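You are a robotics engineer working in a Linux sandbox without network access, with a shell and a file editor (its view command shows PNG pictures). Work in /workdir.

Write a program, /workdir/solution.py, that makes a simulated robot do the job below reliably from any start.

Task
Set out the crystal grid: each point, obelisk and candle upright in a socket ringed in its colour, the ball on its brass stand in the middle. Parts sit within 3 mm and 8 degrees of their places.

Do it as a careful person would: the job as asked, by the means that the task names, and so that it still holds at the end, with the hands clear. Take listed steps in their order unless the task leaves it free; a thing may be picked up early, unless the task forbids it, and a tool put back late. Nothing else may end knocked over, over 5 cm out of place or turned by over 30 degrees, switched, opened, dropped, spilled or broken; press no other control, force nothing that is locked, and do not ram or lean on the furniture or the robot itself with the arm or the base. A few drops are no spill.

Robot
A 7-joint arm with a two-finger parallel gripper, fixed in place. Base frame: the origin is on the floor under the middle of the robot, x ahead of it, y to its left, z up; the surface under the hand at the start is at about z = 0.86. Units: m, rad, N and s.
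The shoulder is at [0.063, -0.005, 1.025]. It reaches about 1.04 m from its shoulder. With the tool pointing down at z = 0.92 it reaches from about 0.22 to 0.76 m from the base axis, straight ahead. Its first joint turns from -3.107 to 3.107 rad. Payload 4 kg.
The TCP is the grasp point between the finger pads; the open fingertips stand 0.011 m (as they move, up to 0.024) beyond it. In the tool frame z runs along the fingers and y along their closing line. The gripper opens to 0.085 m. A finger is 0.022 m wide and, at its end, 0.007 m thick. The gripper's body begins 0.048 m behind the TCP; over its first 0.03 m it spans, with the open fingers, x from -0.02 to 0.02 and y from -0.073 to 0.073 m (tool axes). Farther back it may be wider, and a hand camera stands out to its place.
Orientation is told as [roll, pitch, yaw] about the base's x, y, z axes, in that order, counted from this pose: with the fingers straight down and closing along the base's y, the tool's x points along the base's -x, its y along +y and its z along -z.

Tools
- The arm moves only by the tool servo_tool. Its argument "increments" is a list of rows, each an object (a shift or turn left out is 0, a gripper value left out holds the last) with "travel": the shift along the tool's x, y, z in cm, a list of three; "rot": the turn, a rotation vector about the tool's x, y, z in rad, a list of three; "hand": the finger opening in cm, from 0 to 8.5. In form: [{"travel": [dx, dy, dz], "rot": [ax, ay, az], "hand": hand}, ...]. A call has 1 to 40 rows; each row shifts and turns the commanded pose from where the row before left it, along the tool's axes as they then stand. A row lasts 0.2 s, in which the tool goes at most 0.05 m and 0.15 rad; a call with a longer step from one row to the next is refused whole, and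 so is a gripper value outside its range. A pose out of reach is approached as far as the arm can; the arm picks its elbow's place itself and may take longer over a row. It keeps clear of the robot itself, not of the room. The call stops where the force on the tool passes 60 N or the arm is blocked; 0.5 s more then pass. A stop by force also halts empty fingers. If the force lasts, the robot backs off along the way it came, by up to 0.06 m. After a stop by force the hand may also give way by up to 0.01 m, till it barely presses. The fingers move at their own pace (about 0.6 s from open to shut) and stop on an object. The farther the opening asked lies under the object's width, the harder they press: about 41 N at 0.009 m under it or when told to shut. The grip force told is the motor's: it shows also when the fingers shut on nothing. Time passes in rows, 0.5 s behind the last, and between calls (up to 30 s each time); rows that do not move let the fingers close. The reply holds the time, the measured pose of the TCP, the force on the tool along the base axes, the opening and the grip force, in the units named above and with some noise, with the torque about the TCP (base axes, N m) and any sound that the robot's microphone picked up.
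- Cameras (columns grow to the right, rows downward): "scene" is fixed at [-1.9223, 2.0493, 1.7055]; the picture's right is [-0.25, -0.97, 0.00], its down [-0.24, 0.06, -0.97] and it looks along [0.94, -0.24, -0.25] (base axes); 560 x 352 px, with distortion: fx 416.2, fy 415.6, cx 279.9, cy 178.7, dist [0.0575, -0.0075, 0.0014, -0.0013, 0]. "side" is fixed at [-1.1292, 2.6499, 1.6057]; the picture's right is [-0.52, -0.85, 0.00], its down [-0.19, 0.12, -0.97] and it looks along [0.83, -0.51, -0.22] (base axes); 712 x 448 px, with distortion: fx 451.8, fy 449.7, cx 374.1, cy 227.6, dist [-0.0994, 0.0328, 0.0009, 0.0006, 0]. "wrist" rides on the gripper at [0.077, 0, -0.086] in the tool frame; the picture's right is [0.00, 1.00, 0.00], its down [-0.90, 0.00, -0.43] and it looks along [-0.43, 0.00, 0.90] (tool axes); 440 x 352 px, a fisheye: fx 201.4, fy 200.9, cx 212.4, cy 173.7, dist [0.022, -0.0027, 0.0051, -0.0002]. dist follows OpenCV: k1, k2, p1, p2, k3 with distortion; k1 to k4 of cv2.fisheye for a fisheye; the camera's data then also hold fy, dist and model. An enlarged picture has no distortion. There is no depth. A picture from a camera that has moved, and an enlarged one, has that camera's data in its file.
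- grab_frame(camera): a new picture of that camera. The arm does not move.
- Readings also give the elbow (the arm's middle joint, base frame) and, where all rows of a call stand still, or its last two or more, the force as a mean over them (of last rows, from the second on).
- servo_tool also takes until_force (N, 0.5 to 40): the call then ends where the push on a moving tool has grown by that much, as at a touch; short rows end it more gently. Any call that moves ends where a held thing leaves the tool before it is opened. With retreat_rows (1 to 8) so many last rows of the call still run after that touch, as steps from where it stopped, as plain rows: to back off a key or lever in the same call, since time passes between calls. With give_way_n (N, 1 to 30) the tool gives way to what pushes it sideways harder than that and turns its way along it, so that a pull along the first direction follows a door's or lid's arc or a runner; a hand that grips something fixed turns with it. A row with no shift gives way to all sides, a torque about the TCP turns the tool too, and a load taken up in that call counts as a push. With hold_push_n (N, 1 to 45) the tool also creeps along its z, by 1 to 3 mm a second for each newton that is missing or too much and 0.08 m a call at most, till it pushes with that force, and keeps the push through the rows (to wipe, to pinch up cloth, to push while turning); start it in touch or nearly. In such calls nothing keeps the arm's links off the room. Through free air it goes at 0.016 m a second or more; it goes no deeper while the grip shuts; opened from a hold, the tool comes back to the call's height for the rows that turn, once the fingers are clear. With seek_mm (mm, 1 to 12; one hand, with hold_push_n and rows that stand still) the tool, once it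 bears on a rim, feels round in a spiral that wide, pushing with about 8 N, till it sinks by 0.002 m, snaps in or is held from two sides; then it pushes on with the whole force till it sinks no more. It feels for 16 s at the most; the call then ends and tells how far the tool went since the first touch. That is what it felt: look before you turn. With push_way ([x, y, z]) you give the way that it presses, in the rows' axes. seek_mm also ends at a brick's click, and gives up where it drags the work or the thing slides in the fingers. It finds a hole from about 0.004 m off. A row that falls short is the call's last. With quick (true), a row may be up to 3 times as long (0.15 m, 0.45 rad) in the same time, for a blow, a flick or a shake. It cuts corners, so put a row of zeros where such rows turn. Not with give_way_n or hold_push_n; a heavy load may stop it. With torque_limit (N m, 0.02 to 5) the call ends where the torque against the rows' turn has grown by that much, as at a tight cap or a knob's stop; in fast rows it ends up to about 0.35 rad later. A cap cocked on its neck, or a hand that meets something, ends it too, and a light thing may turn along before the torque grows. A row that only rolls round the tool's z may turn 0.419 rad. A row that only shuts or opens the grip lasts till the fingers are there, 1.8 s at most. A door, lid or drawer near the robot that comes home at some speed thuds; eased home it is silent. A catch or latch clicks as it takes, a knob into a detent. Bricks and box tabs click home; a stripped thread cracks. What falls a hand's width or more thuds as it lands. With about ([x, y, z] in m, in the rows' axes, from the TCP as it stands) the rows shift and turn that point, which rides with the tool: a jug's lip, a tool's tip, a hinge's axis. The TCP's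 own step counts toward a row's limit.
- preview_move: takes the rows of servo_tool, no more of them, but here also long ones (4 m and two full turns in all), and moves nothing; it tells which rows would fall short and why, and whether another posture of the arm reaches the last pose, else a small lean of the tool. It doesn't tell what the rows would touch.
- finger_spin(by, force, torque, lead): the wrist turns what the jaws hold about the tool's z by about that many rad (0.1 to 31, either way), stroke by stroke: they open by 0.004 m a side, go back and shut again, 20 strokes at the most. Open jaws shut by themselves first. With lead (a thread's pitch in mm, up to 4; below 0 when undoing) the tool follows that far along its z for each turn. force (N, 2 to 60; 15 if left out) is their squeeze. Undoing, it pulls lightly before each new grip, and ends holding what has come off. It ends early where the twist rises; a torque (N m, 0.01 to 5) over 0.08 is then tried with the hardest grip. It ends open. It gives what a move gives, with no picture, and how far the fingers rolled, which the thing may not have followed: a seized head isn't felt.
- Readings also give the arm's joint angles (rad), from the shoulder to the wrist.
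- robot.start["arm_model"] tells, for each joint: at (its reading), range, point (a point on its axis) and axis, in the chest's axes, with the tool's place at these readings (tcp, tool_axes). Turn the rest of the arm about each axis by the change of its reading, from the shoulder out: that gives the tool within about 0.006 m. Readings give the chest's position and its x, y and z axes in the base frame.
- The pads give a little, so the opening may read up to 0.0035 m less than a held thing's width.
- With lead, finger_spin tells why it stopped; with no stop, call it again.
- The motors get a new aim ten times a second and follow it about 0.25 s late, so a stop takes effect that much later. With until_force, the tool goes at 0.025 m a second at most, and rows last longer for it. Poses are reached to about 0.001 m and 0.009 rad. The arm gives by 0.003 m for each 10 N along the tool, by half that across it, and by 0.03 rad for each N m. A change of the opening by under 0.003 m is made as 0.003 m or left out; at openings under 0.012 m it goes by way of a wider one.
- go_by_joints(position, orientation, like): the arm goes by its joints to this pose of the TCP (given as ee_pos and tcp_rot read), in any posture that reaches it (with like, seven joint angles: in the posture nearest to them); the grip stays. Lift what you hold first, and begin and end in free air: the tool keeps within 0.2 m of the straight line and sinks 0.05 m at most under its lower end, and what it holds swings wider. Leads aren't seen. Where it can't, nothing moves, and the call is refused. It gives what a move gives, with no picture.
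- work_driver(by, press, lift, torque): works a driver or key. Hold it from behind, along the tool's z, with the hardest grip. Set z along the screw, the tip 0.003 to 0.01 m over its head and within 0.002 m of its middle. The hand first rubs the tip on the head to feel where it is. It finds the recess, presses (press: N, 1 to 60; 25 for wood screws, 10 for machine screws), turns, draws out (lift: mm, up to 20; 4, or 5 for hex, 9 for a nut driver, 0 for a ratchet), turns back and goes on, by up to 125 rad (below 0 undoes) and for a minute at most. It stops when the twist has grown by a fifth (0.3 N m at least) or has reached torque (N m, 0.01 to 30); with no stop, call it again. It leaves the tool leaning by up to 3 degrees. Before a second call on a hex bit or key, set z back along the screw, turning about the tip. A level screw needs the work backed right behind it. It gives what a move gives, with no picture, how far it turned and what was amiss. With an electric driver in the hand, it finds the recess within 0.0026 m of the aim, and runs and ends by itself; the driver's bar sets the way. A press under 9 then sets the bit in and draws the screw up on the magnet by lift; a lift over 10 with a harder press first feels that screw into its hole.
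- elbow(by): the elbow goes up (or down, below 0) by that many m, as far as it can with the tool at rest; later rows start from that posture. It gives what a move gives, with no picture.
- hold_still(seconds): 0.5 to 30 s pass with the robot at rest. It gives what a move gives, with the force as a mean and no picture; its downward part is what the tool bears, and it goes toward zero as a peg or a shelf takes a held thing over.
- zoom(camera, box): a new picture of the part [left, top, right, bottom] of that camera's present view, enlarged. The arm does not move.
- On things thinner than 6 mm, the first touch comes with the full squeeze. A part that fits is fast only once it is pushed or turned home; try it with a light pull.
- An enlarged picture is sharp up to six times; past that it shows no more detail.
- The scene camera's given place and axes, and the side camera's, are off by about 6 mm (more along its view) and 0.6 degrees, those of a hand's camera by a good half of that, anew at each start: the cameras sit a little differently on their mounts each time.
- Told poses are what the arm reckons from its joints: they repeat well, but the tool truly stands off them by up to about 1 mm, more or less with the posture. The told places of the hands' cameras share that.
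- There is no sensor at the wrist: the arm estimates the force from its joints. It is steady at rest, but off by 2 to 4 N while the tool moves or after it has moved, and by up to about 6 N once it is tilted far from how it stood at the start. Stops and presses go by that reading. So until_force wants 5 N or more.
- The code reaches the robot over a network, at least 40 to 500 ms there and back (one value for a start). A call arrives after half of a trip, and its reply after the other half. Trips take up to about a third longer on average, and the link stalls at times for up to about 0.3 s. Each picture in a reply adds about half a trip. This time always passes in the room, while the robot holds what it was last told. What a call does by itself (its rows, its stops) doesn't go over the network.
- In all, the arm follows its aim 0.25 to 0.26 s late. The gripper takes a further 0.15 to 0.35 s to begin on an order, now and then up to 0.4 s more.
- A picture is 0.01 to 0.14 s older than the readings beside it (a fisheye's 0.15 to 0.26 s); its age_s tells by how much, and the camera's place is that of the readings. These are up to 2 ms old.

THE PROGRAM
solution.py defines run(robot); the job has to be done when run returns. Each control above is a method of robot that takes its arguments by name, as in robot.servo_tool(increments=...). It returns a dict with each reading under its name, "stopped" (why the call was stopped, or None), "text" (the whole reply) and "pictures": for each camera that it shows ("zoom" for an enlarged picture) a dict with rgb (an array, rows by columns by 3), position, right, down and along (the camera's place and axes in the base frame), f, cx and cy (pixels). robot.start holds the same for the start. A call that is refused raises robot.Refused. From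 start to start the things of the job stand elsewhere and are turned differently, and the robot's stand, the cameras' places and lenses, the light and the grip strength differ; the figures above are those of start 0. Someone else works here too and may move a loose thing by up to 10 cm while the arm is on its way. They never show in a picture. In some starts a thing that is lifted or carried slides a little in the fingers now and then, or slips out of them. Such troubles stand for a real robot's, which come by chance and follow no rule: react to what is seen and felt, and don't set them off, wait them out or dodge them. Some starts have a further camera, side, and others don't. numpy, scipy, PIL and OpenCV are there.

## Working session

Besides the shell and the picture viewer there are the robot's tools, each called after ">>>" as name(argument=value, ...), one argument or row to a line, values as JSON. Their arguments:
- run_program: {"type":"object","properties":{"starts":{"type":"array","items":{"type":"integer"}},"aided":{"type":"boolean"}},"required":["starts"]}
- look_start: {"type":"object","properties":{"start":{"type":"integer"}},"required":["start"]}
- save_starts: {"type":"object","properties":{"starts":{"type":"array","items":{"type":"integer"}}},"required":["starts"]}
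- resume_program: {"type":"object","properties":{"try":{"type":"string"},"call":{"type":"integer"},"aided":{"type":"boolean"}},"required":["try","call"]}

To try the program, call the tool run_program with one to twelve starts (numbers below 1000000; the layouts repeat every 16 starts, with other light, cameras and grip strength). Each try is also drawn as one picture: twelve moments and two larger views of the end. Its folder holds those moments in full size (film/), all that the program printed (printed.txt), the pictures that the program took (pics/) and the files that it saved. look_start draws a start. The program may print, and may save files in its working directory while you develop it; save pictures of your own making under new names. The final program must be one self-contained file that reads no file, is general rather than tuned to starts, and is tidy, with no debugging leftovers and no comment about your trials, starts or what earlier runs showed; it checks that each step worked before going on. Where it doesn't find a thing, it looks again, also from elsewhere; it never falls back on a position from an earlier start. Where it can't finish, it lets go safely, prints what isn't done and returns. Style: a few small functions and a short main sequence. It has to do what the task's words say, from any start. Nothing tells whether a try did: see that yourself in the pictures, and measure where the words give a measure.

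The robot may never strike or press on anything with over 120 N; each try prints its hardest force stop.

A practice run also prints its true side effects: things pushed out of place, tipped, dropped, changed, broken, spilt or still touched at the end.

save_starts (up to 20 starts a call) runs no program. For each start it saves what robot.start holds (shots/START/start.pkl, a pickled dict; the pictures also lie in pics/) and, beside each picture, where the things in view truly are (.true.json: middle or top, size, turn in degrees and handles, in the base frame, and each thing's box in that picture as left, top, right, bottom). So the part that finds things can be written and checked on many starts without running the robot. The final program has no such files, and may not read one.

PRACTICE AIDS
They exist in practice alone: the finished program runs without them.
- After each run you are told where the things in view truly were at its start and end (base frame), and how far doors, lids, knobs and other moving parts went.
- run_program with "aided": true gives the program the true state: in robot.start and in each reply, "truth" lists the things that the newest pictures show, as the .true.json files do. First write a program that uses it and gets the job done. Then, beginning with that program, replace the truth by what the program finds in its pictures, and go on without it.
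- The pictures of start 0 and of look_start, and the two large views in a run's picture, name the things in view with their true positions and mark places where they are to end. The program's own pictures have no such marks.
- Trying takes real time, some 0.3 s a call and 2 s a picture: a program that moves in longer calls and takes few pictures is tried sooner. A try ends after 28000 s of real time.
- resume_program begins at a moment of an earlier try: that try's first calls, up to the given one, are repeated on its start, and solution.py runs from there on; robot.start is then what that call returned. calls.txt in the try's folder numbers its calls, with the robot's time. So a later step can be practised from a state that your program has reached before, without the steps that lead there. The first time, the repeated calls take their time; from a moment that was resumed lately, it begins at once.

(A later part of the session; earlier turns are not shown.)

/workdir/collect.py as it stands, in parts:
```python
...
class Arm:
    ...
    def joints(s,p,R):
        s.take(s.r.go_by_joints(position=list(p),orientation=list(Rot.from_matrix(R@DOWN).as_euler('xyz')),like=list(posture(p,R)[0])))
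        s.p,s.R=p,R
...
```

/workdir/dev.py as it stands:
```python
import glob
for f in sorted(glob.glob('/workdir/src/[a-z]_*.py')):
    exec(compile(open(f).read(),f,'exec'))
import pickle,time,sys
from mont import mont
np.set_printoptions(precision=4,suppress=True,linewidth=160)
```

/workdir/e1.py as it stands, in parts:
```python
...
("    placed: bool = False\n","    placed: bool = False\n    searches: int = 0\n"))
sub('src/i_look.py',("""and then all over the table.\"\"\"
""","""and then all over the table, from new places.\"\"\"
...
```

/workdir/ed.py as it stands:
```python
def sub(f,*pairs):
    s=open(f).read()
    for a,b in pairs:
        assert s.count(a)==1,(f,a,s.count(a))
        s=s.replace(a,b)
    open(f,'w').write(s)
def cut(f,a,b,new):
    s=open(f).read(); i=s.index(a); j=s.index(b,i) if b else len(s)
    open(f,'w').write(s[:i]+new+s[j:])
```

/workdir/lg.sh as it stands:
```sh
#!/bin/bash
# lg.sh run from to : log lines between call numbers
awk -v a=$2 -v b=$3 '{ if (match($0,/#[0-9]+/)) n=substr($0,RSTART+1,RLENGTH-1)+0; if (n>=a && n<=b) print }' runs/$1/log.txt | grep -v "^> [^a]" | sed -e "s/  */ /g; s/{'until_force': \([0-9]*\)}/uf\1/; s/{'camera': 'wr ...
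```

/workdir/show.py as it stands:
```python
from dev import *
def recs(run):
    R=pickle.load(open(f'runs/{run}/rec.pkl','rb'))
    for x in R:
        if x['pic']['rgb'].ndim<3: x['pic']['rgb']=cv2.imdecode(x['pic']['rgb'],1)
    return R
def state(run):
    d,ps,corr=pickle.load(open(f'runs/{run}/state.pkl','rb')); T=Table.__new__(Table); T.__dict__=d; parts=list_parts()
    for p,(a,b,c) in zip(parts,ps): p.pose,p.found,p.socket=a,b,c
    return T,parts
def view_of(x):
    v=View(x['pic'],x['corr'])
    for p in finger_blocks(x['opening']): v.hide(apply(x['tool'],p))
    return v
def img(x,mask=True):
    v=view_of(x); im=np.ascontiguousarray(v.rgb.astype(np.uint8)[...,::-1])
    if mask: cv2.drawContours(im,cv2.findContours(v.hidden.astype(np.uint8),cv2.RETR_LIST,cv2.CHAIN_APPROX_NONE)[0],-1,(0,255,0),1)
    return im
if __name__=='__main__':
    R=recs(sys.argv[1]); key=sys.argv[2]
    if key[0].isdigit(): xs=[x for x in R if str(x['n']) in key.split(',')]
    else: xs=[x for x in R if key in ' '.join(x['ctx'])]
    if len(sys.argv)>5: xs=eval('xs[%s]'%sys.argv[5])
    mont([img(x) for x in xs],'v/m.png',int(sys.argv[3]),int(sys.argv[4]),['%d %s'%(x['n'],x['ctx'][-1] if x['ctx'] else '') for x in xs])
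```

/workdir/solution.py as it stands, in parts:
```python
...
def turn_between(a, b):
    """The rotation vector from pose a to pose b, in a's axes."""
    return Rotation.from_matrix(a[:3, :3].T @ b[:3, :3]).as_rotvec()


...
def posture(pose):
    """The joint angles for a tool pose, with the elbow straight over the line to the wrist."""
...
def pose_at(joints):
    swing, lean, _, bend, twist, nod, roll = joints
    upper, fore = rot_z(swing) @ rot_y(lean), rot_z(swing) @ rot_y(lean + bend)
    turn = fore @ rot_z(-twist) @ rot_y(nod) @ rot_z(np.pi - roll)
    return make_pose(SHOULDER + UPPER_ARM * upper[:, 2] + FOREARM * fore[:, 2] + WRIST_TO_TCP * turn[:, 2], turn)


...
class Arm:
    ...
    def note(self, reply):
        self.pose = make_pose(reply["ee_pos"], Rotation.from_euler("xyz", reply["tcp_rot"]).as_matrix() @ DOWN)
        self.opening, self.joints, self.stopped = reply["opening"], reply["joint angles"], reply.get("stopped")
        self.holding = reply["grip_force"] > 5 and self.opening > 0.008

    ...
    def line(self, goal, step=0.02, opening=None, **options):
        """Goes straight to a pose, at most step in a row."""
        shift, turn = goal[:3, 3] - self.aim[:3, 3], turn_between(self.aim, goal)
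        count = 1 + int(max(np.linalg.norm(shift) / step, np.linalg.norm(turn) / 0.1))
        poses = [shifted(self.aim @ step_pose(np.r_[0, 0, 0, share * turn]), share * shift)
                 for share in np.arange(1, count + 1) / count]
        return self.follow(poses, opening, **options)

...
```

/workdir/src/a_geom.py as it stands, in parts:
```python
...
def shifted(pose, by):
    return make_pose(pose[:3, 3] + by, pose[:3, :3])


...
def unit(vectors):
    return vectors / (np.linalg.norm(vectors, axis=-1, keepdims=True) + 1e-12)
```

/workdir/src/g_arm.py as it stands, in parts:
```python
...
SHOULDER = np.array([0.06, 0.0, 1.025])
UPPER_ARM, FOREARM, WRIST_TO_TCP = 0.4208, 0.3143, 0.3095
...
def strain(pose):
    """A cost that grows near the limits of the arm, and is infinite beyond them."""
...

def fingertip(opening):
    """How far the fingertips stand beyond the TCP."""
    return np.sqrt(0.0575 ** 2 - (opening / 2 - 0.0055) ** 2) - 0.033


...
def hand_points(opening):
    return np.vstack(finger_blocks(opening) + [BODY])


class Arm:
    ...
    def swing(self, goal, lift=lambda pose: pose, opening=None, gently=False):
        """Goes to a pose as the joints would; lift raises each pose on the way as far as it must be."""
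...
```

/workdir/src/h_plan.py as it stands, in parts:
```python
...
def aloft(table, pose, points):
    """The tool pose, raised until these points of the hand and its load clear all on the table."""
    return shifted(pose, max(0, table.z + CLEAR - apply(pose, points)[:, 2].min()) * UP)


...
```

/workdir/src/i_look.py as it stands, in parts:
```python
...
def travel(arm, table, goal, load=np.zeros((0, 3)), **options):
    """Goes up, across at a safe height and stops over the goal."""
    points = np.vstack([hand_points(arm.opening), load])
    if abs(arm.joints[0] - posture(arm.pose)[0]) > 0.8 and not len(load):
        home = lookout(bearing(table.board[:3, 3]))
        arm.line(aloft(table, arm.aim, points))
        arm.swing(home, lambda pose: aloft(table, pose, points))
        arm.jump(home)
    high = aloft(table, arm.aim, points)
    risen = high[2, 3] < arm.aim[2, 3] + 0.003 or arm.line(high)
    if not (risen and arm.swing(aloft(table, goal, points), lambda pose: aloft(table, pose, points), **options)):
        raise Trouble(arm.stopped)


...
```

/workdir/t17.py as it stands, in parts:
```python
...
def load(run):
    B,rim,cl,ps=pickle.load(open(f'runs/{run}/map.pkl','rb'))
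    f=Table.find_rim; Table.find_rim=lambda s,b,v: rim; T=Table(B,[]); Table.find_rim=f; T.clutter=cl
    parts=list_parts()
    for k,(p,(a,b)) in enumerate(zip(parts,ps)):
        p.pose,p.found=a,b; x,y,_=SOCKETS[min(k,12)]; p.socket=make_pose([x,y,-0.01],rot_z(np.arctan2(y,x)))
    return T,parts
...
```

```bash
cd /workdir && ./lg.sh 023_start48 255 300 260
```

```text
 #255 t486 servo n3 3.8 p [527.2 413.5 984. ] err [ 1.34 -0.01 -1.83] F [-2.1 -0.4 1.2] open 38.5 g 0.0 q1 0.70 
 #256 t491 servo n5 uf10 p [526.6 413.3 898.3] err [ 0.74 -0.21 -0.85] F [-0.8 -0.8 0.8] open 38.5 g 0.1 q1 0.69 
 #257 t493 servo n1 0 p [526.7 413.3 898.4] err [ 0.84 -0.21 -0.75] F [-1. -1. 2.7] open 18.7 g 21.1 q1 0.69 
< pick_up 0.0s 
 #258 t495 servo n6 p [ 526.5 413.3 1001.5] err [ 0.64 -0.21 -1.95] F [-1.1 0.8 -0.8] open 18.7 g 20.4 q1 0.70 
 #259 t498 servo n14 p [ 421.5 372.1 1001.6] err [56.87 33.74 -1.8 ] F [-0.9 1. 0.3] open 0.0 g 16.7 q1 0.65 row 9: the held thing left the tool
 TEXT heard: thud | row 9: the held thing left the tool; the commanded pose is now the measured one
! TROUBLE insert row 9: the held thing left the tool; the commanded pose is now the measured one 
! TROUBLE advance row 9: the held thing left the tool; the commanded pose is now the measured one 
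< free_hand 0.0s 
> advance:obelisk
 #260 t500 servo n8 8.5 p [ 412.1 381.7 1062.1] err [-0.35 0.35 0.04] F [-1.2 -0.3 -0.7] open 85.3 g 0.0 q1 0.73 
 #261 zoom box [111, 13, 311, 213]}
 #262 t501 servo n3 8.5 p [ 340.8 378.8 1065. ] err [-0.01 0.24 0.37] F [-0.6 -0.5 0.5] open 85.3 g 0.2 q1 0.80 
 #263 zoom box [110, 13, 310, 213]}
 #264 t503 servo n3 8.5 p [ 323.6 309.9 1068.1] err [-0.6 -0.24 -0.21] F [-0.8 0.8 0.1] open 85.3 g 0.1 q1 0.72 
 #265 zoom box [111, 13, 311, 213]}
 #266 t504 servo n3 8.5 p [ 386.1 269.5 1068.1] err [ 0.52 -0.44 0.71] F [-2.1 0.5 -0.7] open 85.3 g 0.1 q1 0.61 
 #267 zoom box [110, 13, 310, 213]}
 #268 t506 servo n3 8.5 p [ 440.2 314.6 1063.4] err [ 0.46 0.35 -0.05] F [-2. -1.5 -0.5] open 85.3 g 0.1 q1 0.62 
 #269 zoom box [110, 13, 310, 213]}
 sight 0.5 obelisk MISSING 0.32
 sight 0.5 obel [478. 378. 869.] 0.73 TILT 92
< find_parts 6.9s 
< search 7.0s 
< choose_move 0.4s cost 2.46 w 20 tilt -32/60 q[ 0.5 1.05 0. 0.79 -0.41 1.69 -0.8 ] goalq[ 1.08 1.17 0. 0.87 0.98 1.57 -2.12] goalz 1.0
 #270 t517 servo n16 5.0 p [532.6 362.9 983.5] err [-1.93 3.74 3.59] F [-1.7 0.5 -0.9] open 50.0 g 0.1 q1 0.40 
 #271 zoom box [166, 97, 262, 193]}
< close_look 0.1s obelisk merit 0.87 
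< choose_move 0.4s cost 2.44 w 20 tilt -32/60 q[ 0.5 1.05 0. 0.8 -0.41 1.69 -0.8 ] goalq[ 1.08 1.17 0. 0.87 0.98 1.57 -2.12] goalz 1.0
 #272 t518 servo n1 p [531.2 362.2 988.1] err [-1.4 -0.7 -1.37] F [-0.4 1. -0.5] open 50.0 g 0.0 q1 0.41 
 #273 t519 servo n3 3.8 p [487.9 374.2 988.8] err [-0.67 -0.44 0.27] F [-1.3 -0.2 -1.1] open 38.0 g 0.1 q1 0.36 
 #274 t524 servo n6 uf10 p [488. 374.7 886.3] err [-0.57 0.06 -0.88] F [-2.1 0.2 0.5] open 38.0 g 0.1 q1 0.33 
 #275 t525 servo n1 0 p [487.9 374.7 886.6] err [-0.67 0.06 -0.58] F [-2.2 0. 0.8] open 19.2 g 21.0 q1 0.33 
< pick_up 0.0s 
 #276 t527 servo n6 p [487.8 374.3 991.6] err [-0.77 -0.34 -0.1 ] F [-1.3 1.1 -1.9] open 19.2 g 21.0 q1 0.37 
 #277 t530 servo n22 p [ 490. 354.4 1002.2] err [-74.3 -44.79 8.29] F [-1.3 1.4 -1.2] open 19.2 g 20.8 q1 0.64 
! TROUBLE set_down the arm fell short 
 #278 t532 servo n7 p [488.6 374.7 991.4] err [ 0.65 -0.15 -0.2 ] F [-1.6 -0.5 -0.2] open 19.2 g 20.9 q1 0.45 
 #279 t536 servo n5 uf10 p [487.7 374.8 894. ] err [-0.25 -0.05 -0.6 ] F [-1.6 0.8 0.6] open 19.2 g 20.8 q1 0.44 
 #280 t540 servo n21 uf6 p [488.7 374.7 886.5] err [ 0.75 -0.15 11.9 ] F [-0.6 0.1 0.7] open 19.2 g 20.8 q1 0.44 row 14: FORCE
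 #281 t541 servo n1 3.1199999999999997 p [488.7 374.7 886.4] err [ 0. 0. -0.1] F [-0.6 0.1 0.2] open 31.2 g 0.0 q1 0.44 
 #282 t542 servo n6 p [488. 374.8 990.8] err [-0.7 0.1 0.15] F [-1.6 0.9 -0.8] open 31.2 g 0.1 q1 0.45 
< set_down 0.0s True [459.79 384.54 869.82] r[ 15.27 91.37 -14.67]
! TROUBLE advance the arm fell short 
< free_hand 0.0s 
> advance:obelisk
< choose_move 0.3s cost 2.44 w 20 tilt -32/60 q[ 0.5 1.05 0. 0.8 -0.41 1.69 -0.8 ] goalq[ 1.08 1.17 0. 0.87 0.98 1.57 -2.12] goalz 1.0
 #283 t544 servo n3 5.0 p [518.2 369.5 989.9] err [-14.75 11.02 -0.76] F [-2.1 0.9 0.1] open 50.0 g 0.0 q1 0.40 
! TROUBLE close_look the arm fell short merit 0.87
! TROUBLE advance the arm fell short 
< free_hand 0.0s 
> advance:obelisk
< choose_move 0.4s cost 2.44 w 20 tilt -32/60 q[ 0.5 1.05 0. 0.8 -0.41 1.69 -0.8 ] goalq[ 1.08 1.17 0. 0.87 0.98 1.57 -2.12] goalz 1.0
 #284 t546 servo n3 5.0 p [520.6 367.6 989.1] err [-12.91 8.85 0.57] F [-1.6 0.7 -0.1] open 50.0 g 0.0 q1 0.40 
! TROUBLE close_look the arm fell short merit 0.87
! TROUBLE advance the arm fell short 
< free_hand 0.0s 
> advance:obelisk
< choose_move 0.4s cost 2.44 w 20 tilt -32/60 q[ 0.5 1.05 0. 0.8 -0.41 1.69 -0.8 ] goalq[ 1.08 1.17 0. 0.87 0.98 1.57 -2.12] goalz 1.0
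 #285 t547 servo n3 5.0 p [523.3 365.2 988.9] err [-10.21 6.45 0.37] F [-1.9 1.9 -0.1] open 50.0 g 0.0 q1 0.39 
! TROUBLE close_look the arm fell short merit 0.87
! TROUBLE advance the arm fell short 
< free_hand 0.0s 
> advance:obelisk
< choose_move 0.4s cost 2.44 w 20 tilt -32/60 q[ 0.5 1.05 0. 0.8 -0.41 1.69 -0.8 ] goalq[ 1.08 1.17 0. 0.87 0.98 1.57 -2.12] goalz 1.0
 #286 t548 servo n3 5.0 p [524.9 364.7 987.9] err [-8.61 5.95 -0.63] F [-1.9 0.9 0.5] open 50.0 g 0.0 q1 0.39 
 #287 zoom box [165, 85, 261, 181]}
< close_look 0.1s obelisk merit 0.88 
< choose_move 0.4s cost 2.46 w 20 tilt -32/60 q[ 0.5 1.05 0. 0.79 -0.41 1.69 -0.8 ] goalq[ 1.08 1.17 0. 0.87 0.98 1.57 -2.12] goalz 1.0
 #288 t550 servo n3 3.8 p [490. 374.1 988.8] err [ 0.82 -0.56 0.27] F [-0.7 0.7 -0.3] open 38.0 g 0.1 q1 0.36 
 #289 t554 servo n6 uf10 p [489.9 373.9 886.9] err [ 0.72 -0.76 -0.28] F [-2.1 0.5 1.1] open 38.0 g 0.1 q1 0.33 
 #290 t556 servo n1 0 p [489.9 374. 887.3] err [ 0.72 -0.66 0.12] F [-2.2 0.4 1.2] open 19.2 g 20.9 q1 0.33 
< pick_up 0.0s 
 #291 t558 servo n6 p [489.3 373.7 993. ] err [ 0.12 -0.96 0.79] F [-1. 0.5 -2.4] open 19.2 g 21.2 q1 0.37 
 #292 t560 servo n22 p [ 492.9 351.3 1003.8] err [-70.86 -48.43 8.37] F [-2.2 0. -1.8] open 19.2 g 21.0 q1 0.68 
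! TROUBLE set_down the arm fell short 
 #293 t562 servo n7 p [490.4 374.5 993. ] err [0.38 0.13 0.7 ] F [-1.5 0. -0.1] open 19.2 g 20.4 q1 0.46 
 #294 t567 servo n5 uf10 p [489.9 374.6 896.2] err [-0.12 0.23 0.9 ] F [-1.1 -0.2 1.5] open 19.2 g 21.1 q1 0.45 
 #295 t570 servo n21 uf6 p [490.3 374.8 887.4] err [ 0.28 0.43 12.1 ] F [-0.7 -0.2 2. ] open 19.2 g 21.2 q1 0.45 row 15: FORCE
 #296 t572 servo n1 3.1199999999999997 p [490.4 374.8 887.3] err [ 0.1 0. -0.1] F [-0.8 -0.2 1.4] open 30.7 g 0.0 q1 0.45 
 #297 t573 servo n6 p [490.4 374.5 990.3] err [ 0.1 -0.3 -0.51] F [-1.5 1.3 -0.9] open 30.7 g 0.0 q1 0.46 
< set_down 0.0s True [460.4 384.56 869.82] r[ 15.29 91.36 -14.69]
! TROUBLE advance the arm fell short 
< free_hand 0.0s 
> advance:obelisk
< choose_move 0.4s cost 2.46 w 20 tilt -32/60 q[ 0.5 1.05 0. 0.79 -0.41 1.69 -0.8 ] goalq[ 1.08 1.17 0. 0.87 0.98 1.57 -2.12] goalz 1.0
 #298 t576 servo n3 5.0 p [519.6 369.2 989.8] err [-13.54 10.92 -0.9 ] F [-2.7 0.3 0.1] open 50.0 g 0.0 q1 0.40 
! TROUBLE close_look the arm fell short merit 0.88
! TROUBLE advance the arm fell short 
< free_hand 0.0s 
> advance:obelisk
< choose_move 0.4s cost 2.46 w 20 tilt -32/60 q[ 0.5 1.05 0. 0.79 -0.41 1.69 -0.8 ] goalq[ 1.08 1.17 0. 0.87 0.98 1.57 -2.12] goalz 1.0
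 #299 t577 servo n3 5.0 p [521.7 367.3 988.9] err [-12.01 8.75 0.37] F [-2.2 1.4 0.6] open 50.0 g 0.0 q1 0.40 
! TROUBLE close_look the arm fell short merit 0.88
! TROUBLE advance the arm fell short 
< free_hand 0.0s 
> advance:obelisk
< choose_move 0.4s cost 2.46 w 20 tilt -32/60 q[ 0.5 1.05 0. 0.79 -0.41 1.69 -0.8 ] goalq[ 1.08 1.17 0. 0.87 0.98 1.57 -2.12] goalz 1.0
 #300 t578 servo n3 5.0 p [524. 365.1 987.7] err [-9.71 6.55 -0.83] F [-2.1 1.1 0.3] open 50.0 g 0.0 q1 0.39 
```

```bash
cd /workdir && ls runs/023_start48 && sed -n 275,284p runs/023_start48/calls.txt | cut -c1-400; python - <<'E'
import pickle
s=pickle.load(open('shots/0/start.pkl','rb'))
print(s['arm_model'])
print(s['text'])
E
cat src/a_geom.py
```

```text
calls.txt
film
film.png
log.txt
pics
printed.txt
rec.pkl
solution.py
state.pkl
275 525.4 s servo_tool
276 527.2 s servo_tool
277 529.6 s servo_tool
278 531.7 s servo_tool
279 536.2 s servo_tool
280 539.5 s servo_tool
281 540.6 s servo_tool
282 542.4 s servo_tool
283 544.4 s servo_tool
284 545.6 s servo_tool
{'at': [0.53809, 0.03124, -0.00908, 1.39906, 0.0007, 1.71287, 2.58902], 'range': [[-3.05433, 3.05433], [-2.19911, 2.19911], [-3.05433, 3.05433], [0.03491, 2.53073], [-3.05433, 3.05433], [-2.04204, 2.04204], [-3.05433, 3.05433]], 'point': [[0.06, 0.0, -0.1284], [0.0628, -0.0046, 0.0], [0.0717, -0.0067, 0.2103], [0.074, 0.0021, 0.4206], [0.247, 0.1149, 0.4497], [0.3364, 0.1696, 0.4646], [0.3361, 0.1696, 0.2971]], 'axis': [[0.0, 0.0, 1.0], [-0.5125, 0.8587, 0.0], [-0.0269, -0.016, -0.9995], [-0.5202, 0.854, 0.0003], [-0.8457, -0.515, -0.14], [-0.5201, 0.8541, -0.0004], [0.0012, 0.0012, 1.0]], 'slides': [False, False, False, False, False, False, False], 'tcp': [0.336, 0.1694, 0.1551], 'tool_axes': [[-1.0, 0.0056, 0.0012], [0.0056, 1.0, -0.0012], [-0.0012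, -0.0012, -1.0]]}
time_s: 0.0
ee_pos: [0.3358, 0.1695, 1.1799]
tcp_rot: [-0.002, 0.002, -0.005]
wrist_force: [0.0, 0.0, 0.0]
ft_torque: [0.0, 0.0, 0.0]
opening: 0.0851
grip_force: 0.0
joint angles: [0.538, 0.031, -0.009, 1.4, 0.0, 1.712, 2.588]
elbow: [0.074, 0.0019, 1.445]
chest position: [-0.0001, -0.0001, 1.0247]
chest axes: [[1.0, 0.0004, 0.0], [-0.0004, 1.0, 0.0], [0.0, 0.0, 1.0]]
"""Sets out the crystal grid: points, obelisks and candles in their sockets, the ball on its stand.

All seeing is done with enlarged pictures of the hand camera, by fitting the known shapes to their
edges.  The rings of the board calibrate that camera.  Units: m, rad, N; poses are 4 x 4 matrices.
"""
from copy import copy
from dataclasses import dataclass, field, replace

import cv2
import numpy as np
from scipy import ndimage
from scipy.optimize import least_squares, linear_sum_assignment
from scipy.spatial import ConvexHull, cKDTree
from scipy.spatial.transform import Rotation

UP = np.array([0.0, 0.0, 1.0])


class Trouble(Exception):
    """A step did not work."""


class Stuck(Trouble):
    """A step did not work, and will not while things stand as they do."""


# ---------------------------------------------------------------- geometry

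def rot_z(angle):
    c, s = np.cos(angle), np.sin(angle)
    return np.array([[c, -s, 0], [s, c, 0], [0, 0, 1]])


def rot_y(angle):
    c, s = np.cos(angle), np.sin(angle)
    return np.array([[c, 0, s], [0, 1, 0], [-s, 0, c]])


def wrap(angle):
    return (angle + np.pi) % (2 * np.pi) - np.pi


def make_pose(place, turn=np.eye(3)):
    pose = np.eye(4)
    pose[:3, :3], pose[:3, 3] = turn, place
    return pose


def shifted(pose, by):
    return make_pose(pose[:3, 3] + by, pose[:3, :3])


def step_pose(six):
    """The pose for a shift and a rotation vector."""
    return make_pose(six[:3], cv2.Rodrigues(np.asarray(six[3:], float))[0])


def turned(pose, frame, turn):
    """The pose turned about a frame's origin by a rotation vector in that frame's axes."""
    return frame @ step_pose(np.r_[0, 0, 0, turn]) @ np.linalg.inv(frame) @ pose


def apply(pose, points):
    return points @ pose[:3, :3].T + pose[:3, 3]


def turn_between(a, b):
    """The rotation vector from pose a to pose b, in a's axes."""
    return Rotation.from_matrix(a[:3, :3].T @ b[:3, :3]).as_rotvec()


def unrolled(pose):
    """The pose turned about its own z until its y is level."""
    x, y, z = pose[:3, 2]
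    return make_pose(pose[:3, 3], rot_z(np.arctan2(y, x)) @ rot_y(np.arctan2(np.hypot(x, y), z)))


def ring(radius, count, z=0.0, phase=0.0):
    angle = phase + np.arange(count) * 2 * np.pi / count
    return np.stack([radius * np.cos(angle), radius * np.sin(angle), np.full(count, z)], 1)


def grid_shifts(reach, step):
    """Level shifts on a grid, out to reach."""
    count = int(round(reach / step))
    shifts = step * np.mgrid[-count:count + 1, -count:count + 1, 0:1].reshape(3, -1).T
    return shifts[np.linalg.norm(shifts, axis=1) <= reach + step / 2]


def unit(vectors):
    return vectors / (np.linalg.norm(vectors, axis=-1, keepdims=True) + 1e-12)
```

```bash
cd /workdir && cat src/[a-z]_*.py > solution.py && cat >> solution.py <<'E'

np.set_printoptions(precision=2, suppress=True, linewidth=200)
def run(robot):
    class A(Arm):
        def __init__(s, r):
            s.robot = r; s.note(r.start); s.aim = s.pose
    arm = A(robot)
    print(robot.start['text'])
    print('model', posture(arm.pose))
    goal = pose_at([1.08, 1.17, 0, 0.87, 0.98, 1.57, -2.12]); goal[2,3] = 0.994
    print('goal', goal[:3,3], posture(goal))
    start, end = posture(arm.aim), posture(goal)
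    z0 = arm.aim[2,3]
    for share in np.linspace(0.1, 1, 10):
        pose = pose_at(start + share * (end - start)); pose[2,3] = z0 + share * (goal[2,3] - z0)
        step = np.linalg.inv(arm.aim) @ pose
        t = robot.preview_move(increments=[{"travel": list(100 * step[:3, 3]), "rot": list(turn_between(arm.aim, pose))}])['text']
        ok = arm.line(pose)
        print(round(share,1), ok, np.array(arm.joints), posture(pose), t[:300].replace('\n', ' | '))
E
```

```text
(no output)
```

>>> resume_program(
  try="023_start48",
  call=276,
)

```text
start 48: the program ran to its end; ended at 539 s after 20 calls; force stops 0; side effects: cg obelisk1 is still touched; picture: runs/024_start48/film.png
truly, at the start (base frame, m): amethyst point middle [0.365, 0.488, 0.89], turned -30.0 degrees; rose quartz point middle [0.462, 0.078, 0.89], turned 34.0 degrees; citrine point middle [0.315, 0.393, 0.89], turned -89.0 degrees; aventurine point middle [0.563, 0.069, 0.89], turned 96.0 degrees; sodalite point middle [0.335, 0.526, 0.89], turned 66.0 degrees; jasper point middle [0.416, 0.046, 0.89], turned 62.0 degrees; agate obelisk middle [0.689, -0.023, 0.883], turned -155.0 degrees; spell candle middle [0.192, 0.422, 0.891], turned 50.0 degrees; agate obelisk middle [0.526, 0.414, 0.883], turned -141.0 degrees; spell candle middle [0.555, 0.286, 0.891], turned -49.0 degrees; agate obelisk middle [0.129, 0.374, 0.883], turned 49.0 degrees; spell candle middle [0.597, 0.009, 0.891], turned 58.0 degrees; ball stand middle [0.633, 0.065, 0.876], turned -59.0 degrees; crystal ball middle [0.545, -0.115, 0.878], turned 126.0 degrees; grid board middle [0.387, 0.236, 0.87], turned -48.0 degrees; stand block middle [0.541, 0.126, 0.867], turned -48.0 degrees
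truly, at the end (base frame, m): amethyst point middle [0.425, 0.271, 0.9], turned -138.0 degrees; rose quartz point middle [0.376, 0.287, 0.9], turned 42.0 degrees; citrine point middle [0.338, 0.252, 0.9], turned -18.0 degrees; aventurine point middle [0.349, 0.202, 0.9], turned -138.0 degrees; sodalite point middle [0.398, 0.185, 0.9], turned -18.0 degrees; jasper point middle [0.437, 0.22, 0.9], turned 162.0 degrees; agate obelisk middle [0.689, -0.023, 0.883], turned -155.0 degrees; spell candle middle [0.192, 0.422, 0.891], turned 50.0 degrees; agate obelisk middle [0.578, 0.387, 0.987], turned -135.0 degrees; spell candle middle [0.555, 0.286, 0.891], turned -49.0 degrees; agate obelisk middle [0.31, 0.167, 0.893], turned 42.0 degrees; spell candle middle [0.597, 0.009, 0.891], turned 58.0 degrees; ball stand middle [0.633, 0.065, 0.876], turned -59.0 degrees; crystal ball middle [0.545, -0.115, 0.878], turned 126.0 degrees; black salt jar lid middle [0.642, 0.238, 0.942], turned -59.0 degrees; black salt jar middle [0.642, 0.238, 0.902], turned -59.0 degrees
truly, parts that move: cauldron handle turns from 0 (shut) to 207 (open) degrees: -0 at the start, -0 to -0 on the way, -0 at the end
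time_s: 527.2
ee_pos: [0.4876, 0.3743, 0.9915]
tcp_rot: [-0.002, -0.567, 2.81]
wrist_force: [-1.3, 1.1, -1.9]
ft_torque: [0.09, 0.0, 0.05]
opening: 0.0192
grip_force: 20.9
joint angles: [0.367, 1.038, -0.546, 0.574, -0.028, 1.894, -1.075]
elbow: [0.3989, 0.1238, 1.2411]
joints allow a turn about the tool's z of: [2.094, -4.363]
chest position: [-0.0, 0.0, 1.025]
chest axes: [[1.0, 0.0, 0.0], [0.0, 1.0, 0.0], [0.0, 0.0, 1.0]]
model [ 0.5   0.99  0.    0.59 -0.44  1.93 -0.91]
goal [0.56 0.4  0.99] [ 1.08  1.05  0.    0.8   0.99  1.68 -1.96]
0.1 True [ 0.46  1.04 -0.47  0.5   0.05  1.97 -1.17] [ 0.56  1.    0.    0.53 -0.31  1.98 -1.04] every row is in reach
0.2 True [ 0.54  1.04 -0.39  0.46  0.13  2.03 -1.25] [ 0.62  1.01  0.    0.48 -0.16  2.02 -1.15] every row is in reach
0.3 True [ 0.64  1.02 -0.16  0.45  0.12  2.05 -1.27] [ 0.67  1.01  0.    0.46 -0.01  2.05 -1.23] every row is in reach
0.4 True [ 0.71  1.02 -0.09  0.44  0.21  2.06 -1.32] [ 0.73  1.01  0.    0.46  0.14  2.04 -1.3 ] every row is in reach
0.5 True [ 0.79  1.02 -0.02  0.48  0.31  2.01 -1.37] [ 0.79  1.01  0.    0.5   0.29  2.   -1.37] every row is in reach
0.6 True [ 0.86  1.01  0.05  0.53  0.41  1.95 -1.44] [ 0.85  1.01  0.    0.55  0.44  1.95 -1.46] every row is in reach
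0.7 True [ 0.93  1.01  0.12  0.59  0.5   1.87 -1.52] [ 0.91  1.01  0.    0.61  0.58  1.88 -1.56] every row is in reach
0.8 True [ 1.01  1.01  0.18  0.68  0.58  1.77 -1.63] [ 0.96  1.01  0.    0.68  0.72  1.81 -1.68] every row is in reach
0.9 True [ 1.09  1.03  0.24  0.74  0.67  1.68 -1.75] [ 1.02  1.03  0.    0.74  0.85  1.74 -1.81] every row is in reach
1.0 True [ 1.18  1.06  0.3   0.79  0.76  1.59 -1.88] [ 1.08  1.05  0.    0.8   0.99  1.68 -1.96] every row is in reach
```

```bash
cd /workdir && python - <<'E'
from ed import *
sub('src/g_arm.py', ('''def fingertip(opening):''', '''def within_reach(pose):
    """The pose, drawn level toward the middle of the arm's range as far as need be."""
    out = (pose[:3, 3] - WRIST_TO_TCP * pose[:3, 2] - SHOULDER) * [1, 1, 0]
    nearer = (shifted(pose, share * (0.5 * unit(out) - out)) for share in np.linspace(0, 1, 50))
    return next((choice for choice in nearer if strain(choice) < np.inf), pose)


def fingertip(opening):'''))
sub('src/i_look.py', ('''    points = np.vstack([hand_points(arm.opening), load])
    if abs(arm.joints[0]''', '''    def lift(pose):
        return within_reach(aloft(table, pose, points))

    points = np.vstack([hand_points(arm.opening), load])
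    if abs(arm.joints[0]'''), ('''        arm.swing(home, lambda pose: aloft(table, pose, points))''', '''        arm.swing(home, lift)'''),
('''arm.swing(aloft(table, goal, points), lambda pose: aloft(table, pose, points), **options)''', '''arm.swing(lift(goal), lift, **options)'''))
E
./lg.sh 023_start48 418 430 200; echo; ./lg.sh 023_start46 262 285 200; echo; ./lg.sh 023_start47 220 240 200
```

```text
 #418 t793 servo n1 p [530.5 358.9 990.4] err [-4.55 -1.05 1.94] F [-0.7 0. -1.2] open 50.5 g 0.1 q1 0.39 
 #419 t794 servo n3 3.8 p [492.3 376.1 989.6] err [1.75 1.16 1.14] F [-1.4 0.8 -0.8] open 38.5 g 0.1 q1 0.37 
 #420 t799 servo n6 uf10 p [492. 375.3 887.3] err [1.45 0.36 0.12] F [-1.6 1.3 0.2] open 38.5 g 0.1 q1 0.33 
 #421 t800 servo n1 0 p [492.1 375.5 887.7] err [1.55 0.56 0.52] F [-1.7 1.2 1. ] open 19.2 g 20.9 q1 0.33 
< pick_up 0.0s 
 #422 t802 servo n6 p [492.1 376.4 994. ] err [1.55 1.46 1.26] F [-0.6 1. -0.5] open 19.2 g 21.0 q1 0.38 
 #423 t805 servo n22 p [ 470.6 368. 1006.4] err [ -2.87 -77.02 10.61] F [-3.3 -0.7 -0.7] open 19.2 g 20.6 q1 0.76 
! TROUBLE set_down the arm fell short 
 #424 t807 servo n8 p [491.8 374.1 992.6] err [ 0.06 -0.41 -0.1 ] F [-2.7 0.3 -0.5] open 19.2 g 21.2 q1 0.46 
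 #425 t811 servo n5 uf10 p [491.8 374.6 895.2] err [ 0.06 0.09 -0.5 ] F [-2.2 0.2 1.1] open 19.2 g 20.8 q1 0.46 
 #426 t815 servo n21 uf6 p [492. 374.3 887.9] err [ 0.26 -0.21 12.2 ] F [-1.9 1.5 2.3] open 19.2 g 20.7 q1 0.46 row 14: FORCE
 #427 t816 servo n1 3.1199999999999997 p [492. 374.2 887.8] err [ 0. -0.1 -0.1] F [-1.9 1.2 1.8] open 30.7 g 0.2 q1 0.46 
 #428 t818 servo n6 p [492.1 374.5 990.8] err [0.1 0.2 0.12] F [-1.6 0.1 -1.2] open 30.7 g 0.1 q1 0.47 
< set_down 0.0s True [461.97 385.39 869.82] r[ 16.16 91.26 -15.52]
! TROUBLE advance the arm fell short 
< free_hand 0.0s 
> advance:obelisk
< choose_move 0.4s cost 4.59 w 20 tilt -32/60 q[ 0.5 1.05 0. 0.8 -0.41 1.68 -0.81] goalq[ 1.23 1.19 0. 0.84 0.91 1.69 -2.19] goalz 1.0
 #429 t820 servo n3 5.0 p [536.6 356.6 991.9] err [ 1.17 -1.7 1.2 ] F [-1.9 0.8 -0.7] open 49.5 g 0.1 q1 0.39 
 #430 zoom box [163, 91, 259, 187]}
< close_look 0.1s obelisk merit 0.88 
< choose_move 0.4s cost 4.67 w 20 tilt -22/70 q[ 0.56 0.92 0. 0.99 -0.31 1.47 -0.86] goalq[ 1.11 1.21 0. 0.99 1.1 1.61 -2.26] goalz 1.0

 #262 t465 servo n18 uf12 p [509.9 147.6 930. ] err [ 0.38 1.26 25.84] F [-0.4 -2.1 1.2] open 20.0 g 23.7 q1 0.26 row 6: FORCE
 #263 t475 servo n2 {'hold_push_n': 12, 'seek_mm': 3, 'push_way': [np.float64(0.01199971200207359), np.float64(0.004999619172512666), np.float64(0.9999155017900246)]} p [507.3 145.4 921.3] err [-2.6 -
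 TEXT mean force: [-0.28, -1.15, 8.21] | the tool went since the first touch: [-0.0023, -0.0022, 0.0001] | row 2: it sank and bears again, or is held from two sides; the commanded pose is now the meas
< lower_into 0.0s candle True foot [-1.21 -1.11 -0.88]
 #264 t477 servo n1 3.2 p [507.3 145.4 921.2] err [ 0. 0. -0.1] F [-0.7 -0.2 0.6] open 31.7 g 0.0 q1 0.25 
 #265 t478 servo n4 p [507.2 145. 989.4] err [-0.1 -0.4 0.63] F [ 0. -0.5 1.5] open 31.7 g 0.1 q1 0.24 
 #266 zoom box [157, 113, 269, 225]}
 board d[-1.59 0.95 -1.18] yaw 0.57 fit 0.96
< is_seated 0.0s candle True n1 0.74 [0.13 0.07 0. ] 0.4
< insert 0.7s 
< advance 1.0s 
> advance:stand
< choose_move 0.2s cost 3.58 w 28 tilt 0/0 q[-0.14 0.58 0. 1.56 -0. 1. -0.91] goalq[ 0.46 0.67 0. 1.35 -0. 1.12 -0.32] goalz 1.0
 #267 t484 servo n24 5.8 p [552.7 -69.8 989.1] err [ 0.83 -0.01 0.63] F [ 0.1 -0.7 1.3] open 57.6 g 0.1 q1 0.09 
 #268 zoom box [177, 126, 249, 198]}
< close_look 0.1s stand merit 0.78 
< choose_move 0.2s cost 3.58 w 28 tilt 0/0 q[-0.14 0.58 0. 1.56 -0. 1. -0.91] goalq[ 0.46 0.67 0. 1.35 -0. 1.12 -0.32] goalz 1.0
 #269 t486 servo n3 4.6 p [552.3 -70.3 985. ] err [ 0.86 -0.51 0.53] F [ 0.3 -0.2 0.9] open 45.6 g 0.0 q1 0.09 
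 #270 t490 servo n5 uf10 p [551.8 -70.2 898. ] err [ 0.36 -0.41 0.23] F [ 0.2 -2.1 1.6] open 45.6 g 0.1 q1 0.08 
 #271 t491 servo n1 0 p [551.9 -70.2 898.4] err [ 0.46 -0.41 0.63] F [ 0.2 -2.1 1.6] open 0.0 g 17.9 q1 0.08 
! TROUBLE pick_up the grip missed it 
! TROUBLE advance the grip missed it 
< free_hand 0.0s 
> advance:stand
 #272 t493 servo n5 p [551.9 -69.5 989.6] err [0.46 0.29 0.46] F [ 1. -1.6 1.1] open 0.0 g 18.0 q1 0.09 
 #273 t496 servo n13 8.5 p [ 530.6 -9.3 1064.9] err [ 0.84 -0.44 0.27] F [-0.4 -0.7 1.3] open 85.1 g 0.1 q1 0.09 
 #274 zoom box [112, 17, 312, 217]}
 #275 t498 servo n3 8.5 p [ 460.2 -13.9 1069.8] err [ 0.19 -0.73 1.12] F [ 2.4 -0.5 2. ] open 85.1 g 0.1 q1 0.09 
 #276 zoom box [113, 17, 313, 217]}
 #277 t499 servo n3 8.5 p [ 442.7 -84.9 1069.5] err [ 0.73 -0.39 0.27] F [ 1. -0.3 1.2] open 85.1 g 0.1 q1 -0.03 
 #278 zoom box [113, 17, 313, 217]}
 #279 t500 servo n3 8.5 p [ 501. -124.1 1065.8] err [ 0.51 -0.76 0.47] F [ 0.1 -1.5 0.9] open 85.1 g 0.1 q1 -0.08 
 #280 zoom box [112, 17, 312, 217]}
 #281 t502 servo n3 8.5 p [ 556.6 -76.7 1063.4] err [1.5 0.02 0.46] F [ 0.4 -0.7 1.7] open 85.1 g 0.0 q1 -0.01 
 #282 zoom box [113, 17, 313, 217]}
 sight 0.5 stand MISSING 0.27
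 sight 0.5 stan [500. -73. 874.] 0.58 TILT 90
< find_parts 6.5s 
< search 6.7s 
< choose_move 0.4s cost 1.69 w 28 tilt -20/70 q[-0.12 0.74 0. 1.36 0.07 1.39 0.17] goalq[ 1.31 1.28 0. 0.81 0.99 1.81 -2.26] goalz 1.0
 #283 t511 servo n7 5.8 p [536.7 -70.7 979.8] err [ 0.95 -0.65 0.82] F [-0.1 0.5 0.8] open 58.4 g 0.0 q1 -0.02 
 #284 zoom box [164, 111, 260, 207]}
< close_look 0.1s stand merit 0.82 
< choose_move 0.4s cost 1.70 w 28 tilt -20/70 q[-0.12 0.74 0. 1.36 0.06 1.39 0.16] goalq[ 1.31 1.28 0. 0.81 0.99 1.81 -2.26] goalz 1.0
 #285 t513 servo n1 p [536. -70.6 988. ] err [ 0.25 -0.55 1.11] F [ 0.8 -0.2 1. ] open 58.4 g 0.1 q1 -0.02 

 #220 zoom box [116, 14, 316, 214]}
 #221 t437 servo n3 8.5 p [ 664.7 -186.4 1056.4] err [0.21 0.63 0.18] F [ 0. 0.6 -1.2] open 85.3 g 0.0 q1 0.02 
 #222 zoom box [117, 13, 317, 213]}
 sight 0.5 jasper point MISSING -0.02
 sight 0.5 jasp [ 704. -206. 870.] 0.67 TILT 90
< find_parts 6.0s 
< search 6.2s 
< choose_move 4.7s cost 9.89 w 23 tilt 12/12 q[-0.38 0.89 0. 1. -0.16 1.11 0.84] goalq[-0.37 0.57 0. 1.64 -0.25 0.86 1.32] goalz 0.0
 #223 t451 servo n9 5.309401076758503 p [ 683. -215.2 977.3] err [ 0.25 -0.12 -0.25] F [-0.3 0.2 -0.5] open 53.2 g 0.0 q1 -0.23 
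 #224 zoom box [168, 110, 264, 206]}
< close_look 0.1s jasper point merit 0.82 
< choose_move 4.7s cost 9.73 w 23 tilt 12/12 q[-0.38 0.89 0. 0.99 -0.16 1.11 0.84] goalq[-0.37 0.57 0. 1.64 -0.25 0.86 1.32] goalz 0.0
 #225 t457 servo n1 p [ 682.8 -215. 987.1] err [0.05 0.08 0.16] F [-1.4 0.2 -0.8] open 53.2 g 0.0 q1 -0.23 
 #226 t459 servo n3 4.109401076758503 p [ 701.7 -207.9 986.2] err [ 0.58 0.49 -0.74] F [-0.3 0.1 -1. ] open 41.2 g 0.0 q1 -0.23 
 #227 t463 servo n5 uf10 p [ 701.5 -208.4 887.6] err [ 0.38 -0.01 0.05] F [-0.7 -0.3 -0.5] open 41.2 g 0.1 q1 -0.21 
 #228 t465 servo n1 0 p [ 701.4 -208.3 887.5] err [ 0.28 0.09 -0.05] F [-0.7 -0.3 -0.5] open 0.0 g 16.9 q1 -0.21 
! TROUBLE pick_up the grip missed it 
! TROUBLE advance the grip missed it 
< free_hand 0.0s 
> advance:jasper point
 #229 t467 servo n6 p [ 701.1 -208.5 991.1] err [-0.02 -0.11 0.49] F [ 0. -0.3 -0.9] open 0.0 g 17.8 q1 -0.23 
 #230 t469 servo n8 8.5 p [ 603.2 -125.3 1059.8] err [-0.04 0.16 0.1 ] F [ 0. -0.2 -1.3] open 85.3 g 0.0 q1 0.17 
 #231 zoom box [116, 14, 316, 214]}
 #232 t471 servo n3 8.5 p [ 568.1 -188.7 1060.9] err [-0.09 0.22 0.44] F [-0.8 0.4 -0.4] open 85.3 g 0.1 q1 0.09 
 #233 zoom box [117, 13, 317, 213]}
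 #234 t473 servo n3 8.5 p [ 615.9 -241.6 1057.7] err [ 0.47 -0.03 0.28] F [ 0.3 -0.3 -1. ] open 85.3 g 0.0 q1 -0.04 
 #235 zoom box [116, 14, 316, 214]}
 #236 t474 servo n3 8.5 p [ 680.8 -210.4 1055. ] err [ 1.02 0.52 -0.28] F [-1.2 0.8 -0.9] open 85.3 g 0.1 q1 -0.04 
 #237 zoom box [117, 14, 317, 214]}
 #238 t476 servo n3 8.5 p [ 671.9 -139.1 1056.9] err [-0.24 0.2 0.46] F [-1.4 -0.5 -0.2] open 85.3 g 0.2 q1 0.10 
 #239 zoom box [116, 14, 316, 214]}
 sight 0.5 jasper point MISSING 0.01
 sight 0.5 jasp [ 627. -263. 870.] 0.67 TILT 90
< find_parts 5.8s 
< search 6.0s 
! TROUBLE choose_move there is no safe way to take it 
! TROUBLE advance there is no safe way to take it 
< free_hand 0.0s 
> advance:obelisk
< choose_move 0.0s cost 1.42 w 20 tilt 10/10 q[ 0.42 0.96 0. 0.81 0.1 1.23 -0.58] goalq[ 0.13 0.45 0. 1.77 0.04 0.75 -0.19] goalz 1.0
 #240 t492 servo n18 5.0 p [694. 263.4 989. ] err [ 0.82 0.51 -0.11] F [ 0. -0.6 0. ] open 50.4 g 0.1 q1 0.62 
```

```bash
cd /workdir && python show.py 023_start46 268,274,278,284 4 420; grep -n "thud\|heard" runs/023_start46/log.txt | head; cat runs/023_start46/printed.txt; grep -c "grip missed" runs/02[0-3]_*/printed.txt | grep -v ":0"; grep -c "not where it was" runs/02[0-3]_*/printed.txt | grep -v ":0"; grep -c "met something" runs/02[0-3]_*/printed.txt | grep -v ":0"
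```

```text
stand: the grip missed it
The crystal grid is set out.
runs/023_start46/printed.txt:1
runs/023_start47/printed.txt:1
runs/022_start103/printed.txt:1
runs/023_start47/printed.txt:1
runs/023_start48/printed.txt:1
```

View /workdir/v/m.png

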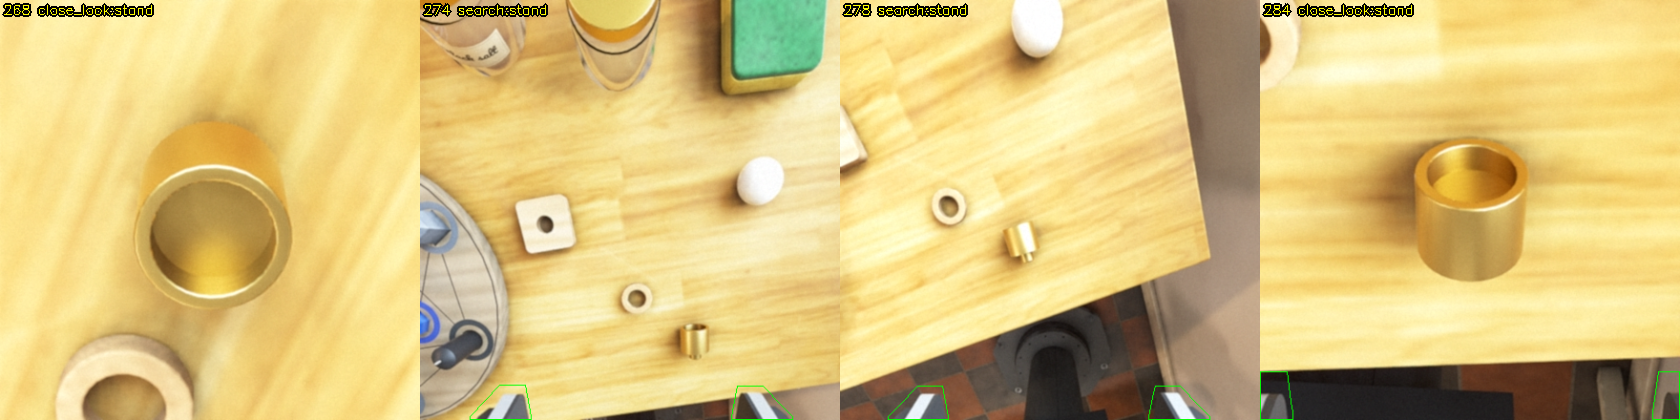

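```bash
cd /workdir && grep -n "sight" runs/023_start46/log.txt | head -3 | cut -c1-900; ls shots | tr '\n' ' '; python - <<'E'
import json,glob
for s in (14,30,46):
  for f in glob.glob(f'shots/{s}/pics/*wrist.true.json'):
    d=json.load(open(f))
    for t in (d if isinstance(d,list) else d.get('things')):
        if 'stand' in t['name'] or 'ball' in t['name']: print(s,t['name'],t['centre'])
E
python show.py 023_start46 survey 6 280
```

```text
78:  sight 0.5 amet [510. 514. 885.] 0.67; rose [546.  37. 885.] 0.56; citr [466. 546. 885.] 0.51; aven [595. -11. 885.] 0.63; soda [454. 477. 885.] 0.67; jasp [ 590. -126.  885.] 0.57; obel [623. 572. 879.] 0.72; obel [409. 400. 879.] 0.68; obel [ 484. -167.  879.] 0.62; cand [452. 432. 890.] 0.82; cand [763. 172. 890.] 0.79; cand [455.  27. 890.] 0.78; stan [552. -70. 879.] 0.60; ball [ 641. -121.  878.] 0.75
560:  sight 0.5 stand MISSING 0.27
561:  sight 0.5 stan [500. -73. 874.] 0.58 TILT 90
0 1 10 11 12 13 14 15 2 3 4 5 6 7 8 9 14 ball stand [0.552, -0.07, 0.876]
14 crystal ball [0.641, -0.121, 0.878]
14 stand block [0.612, 0.064, 0.867]
```

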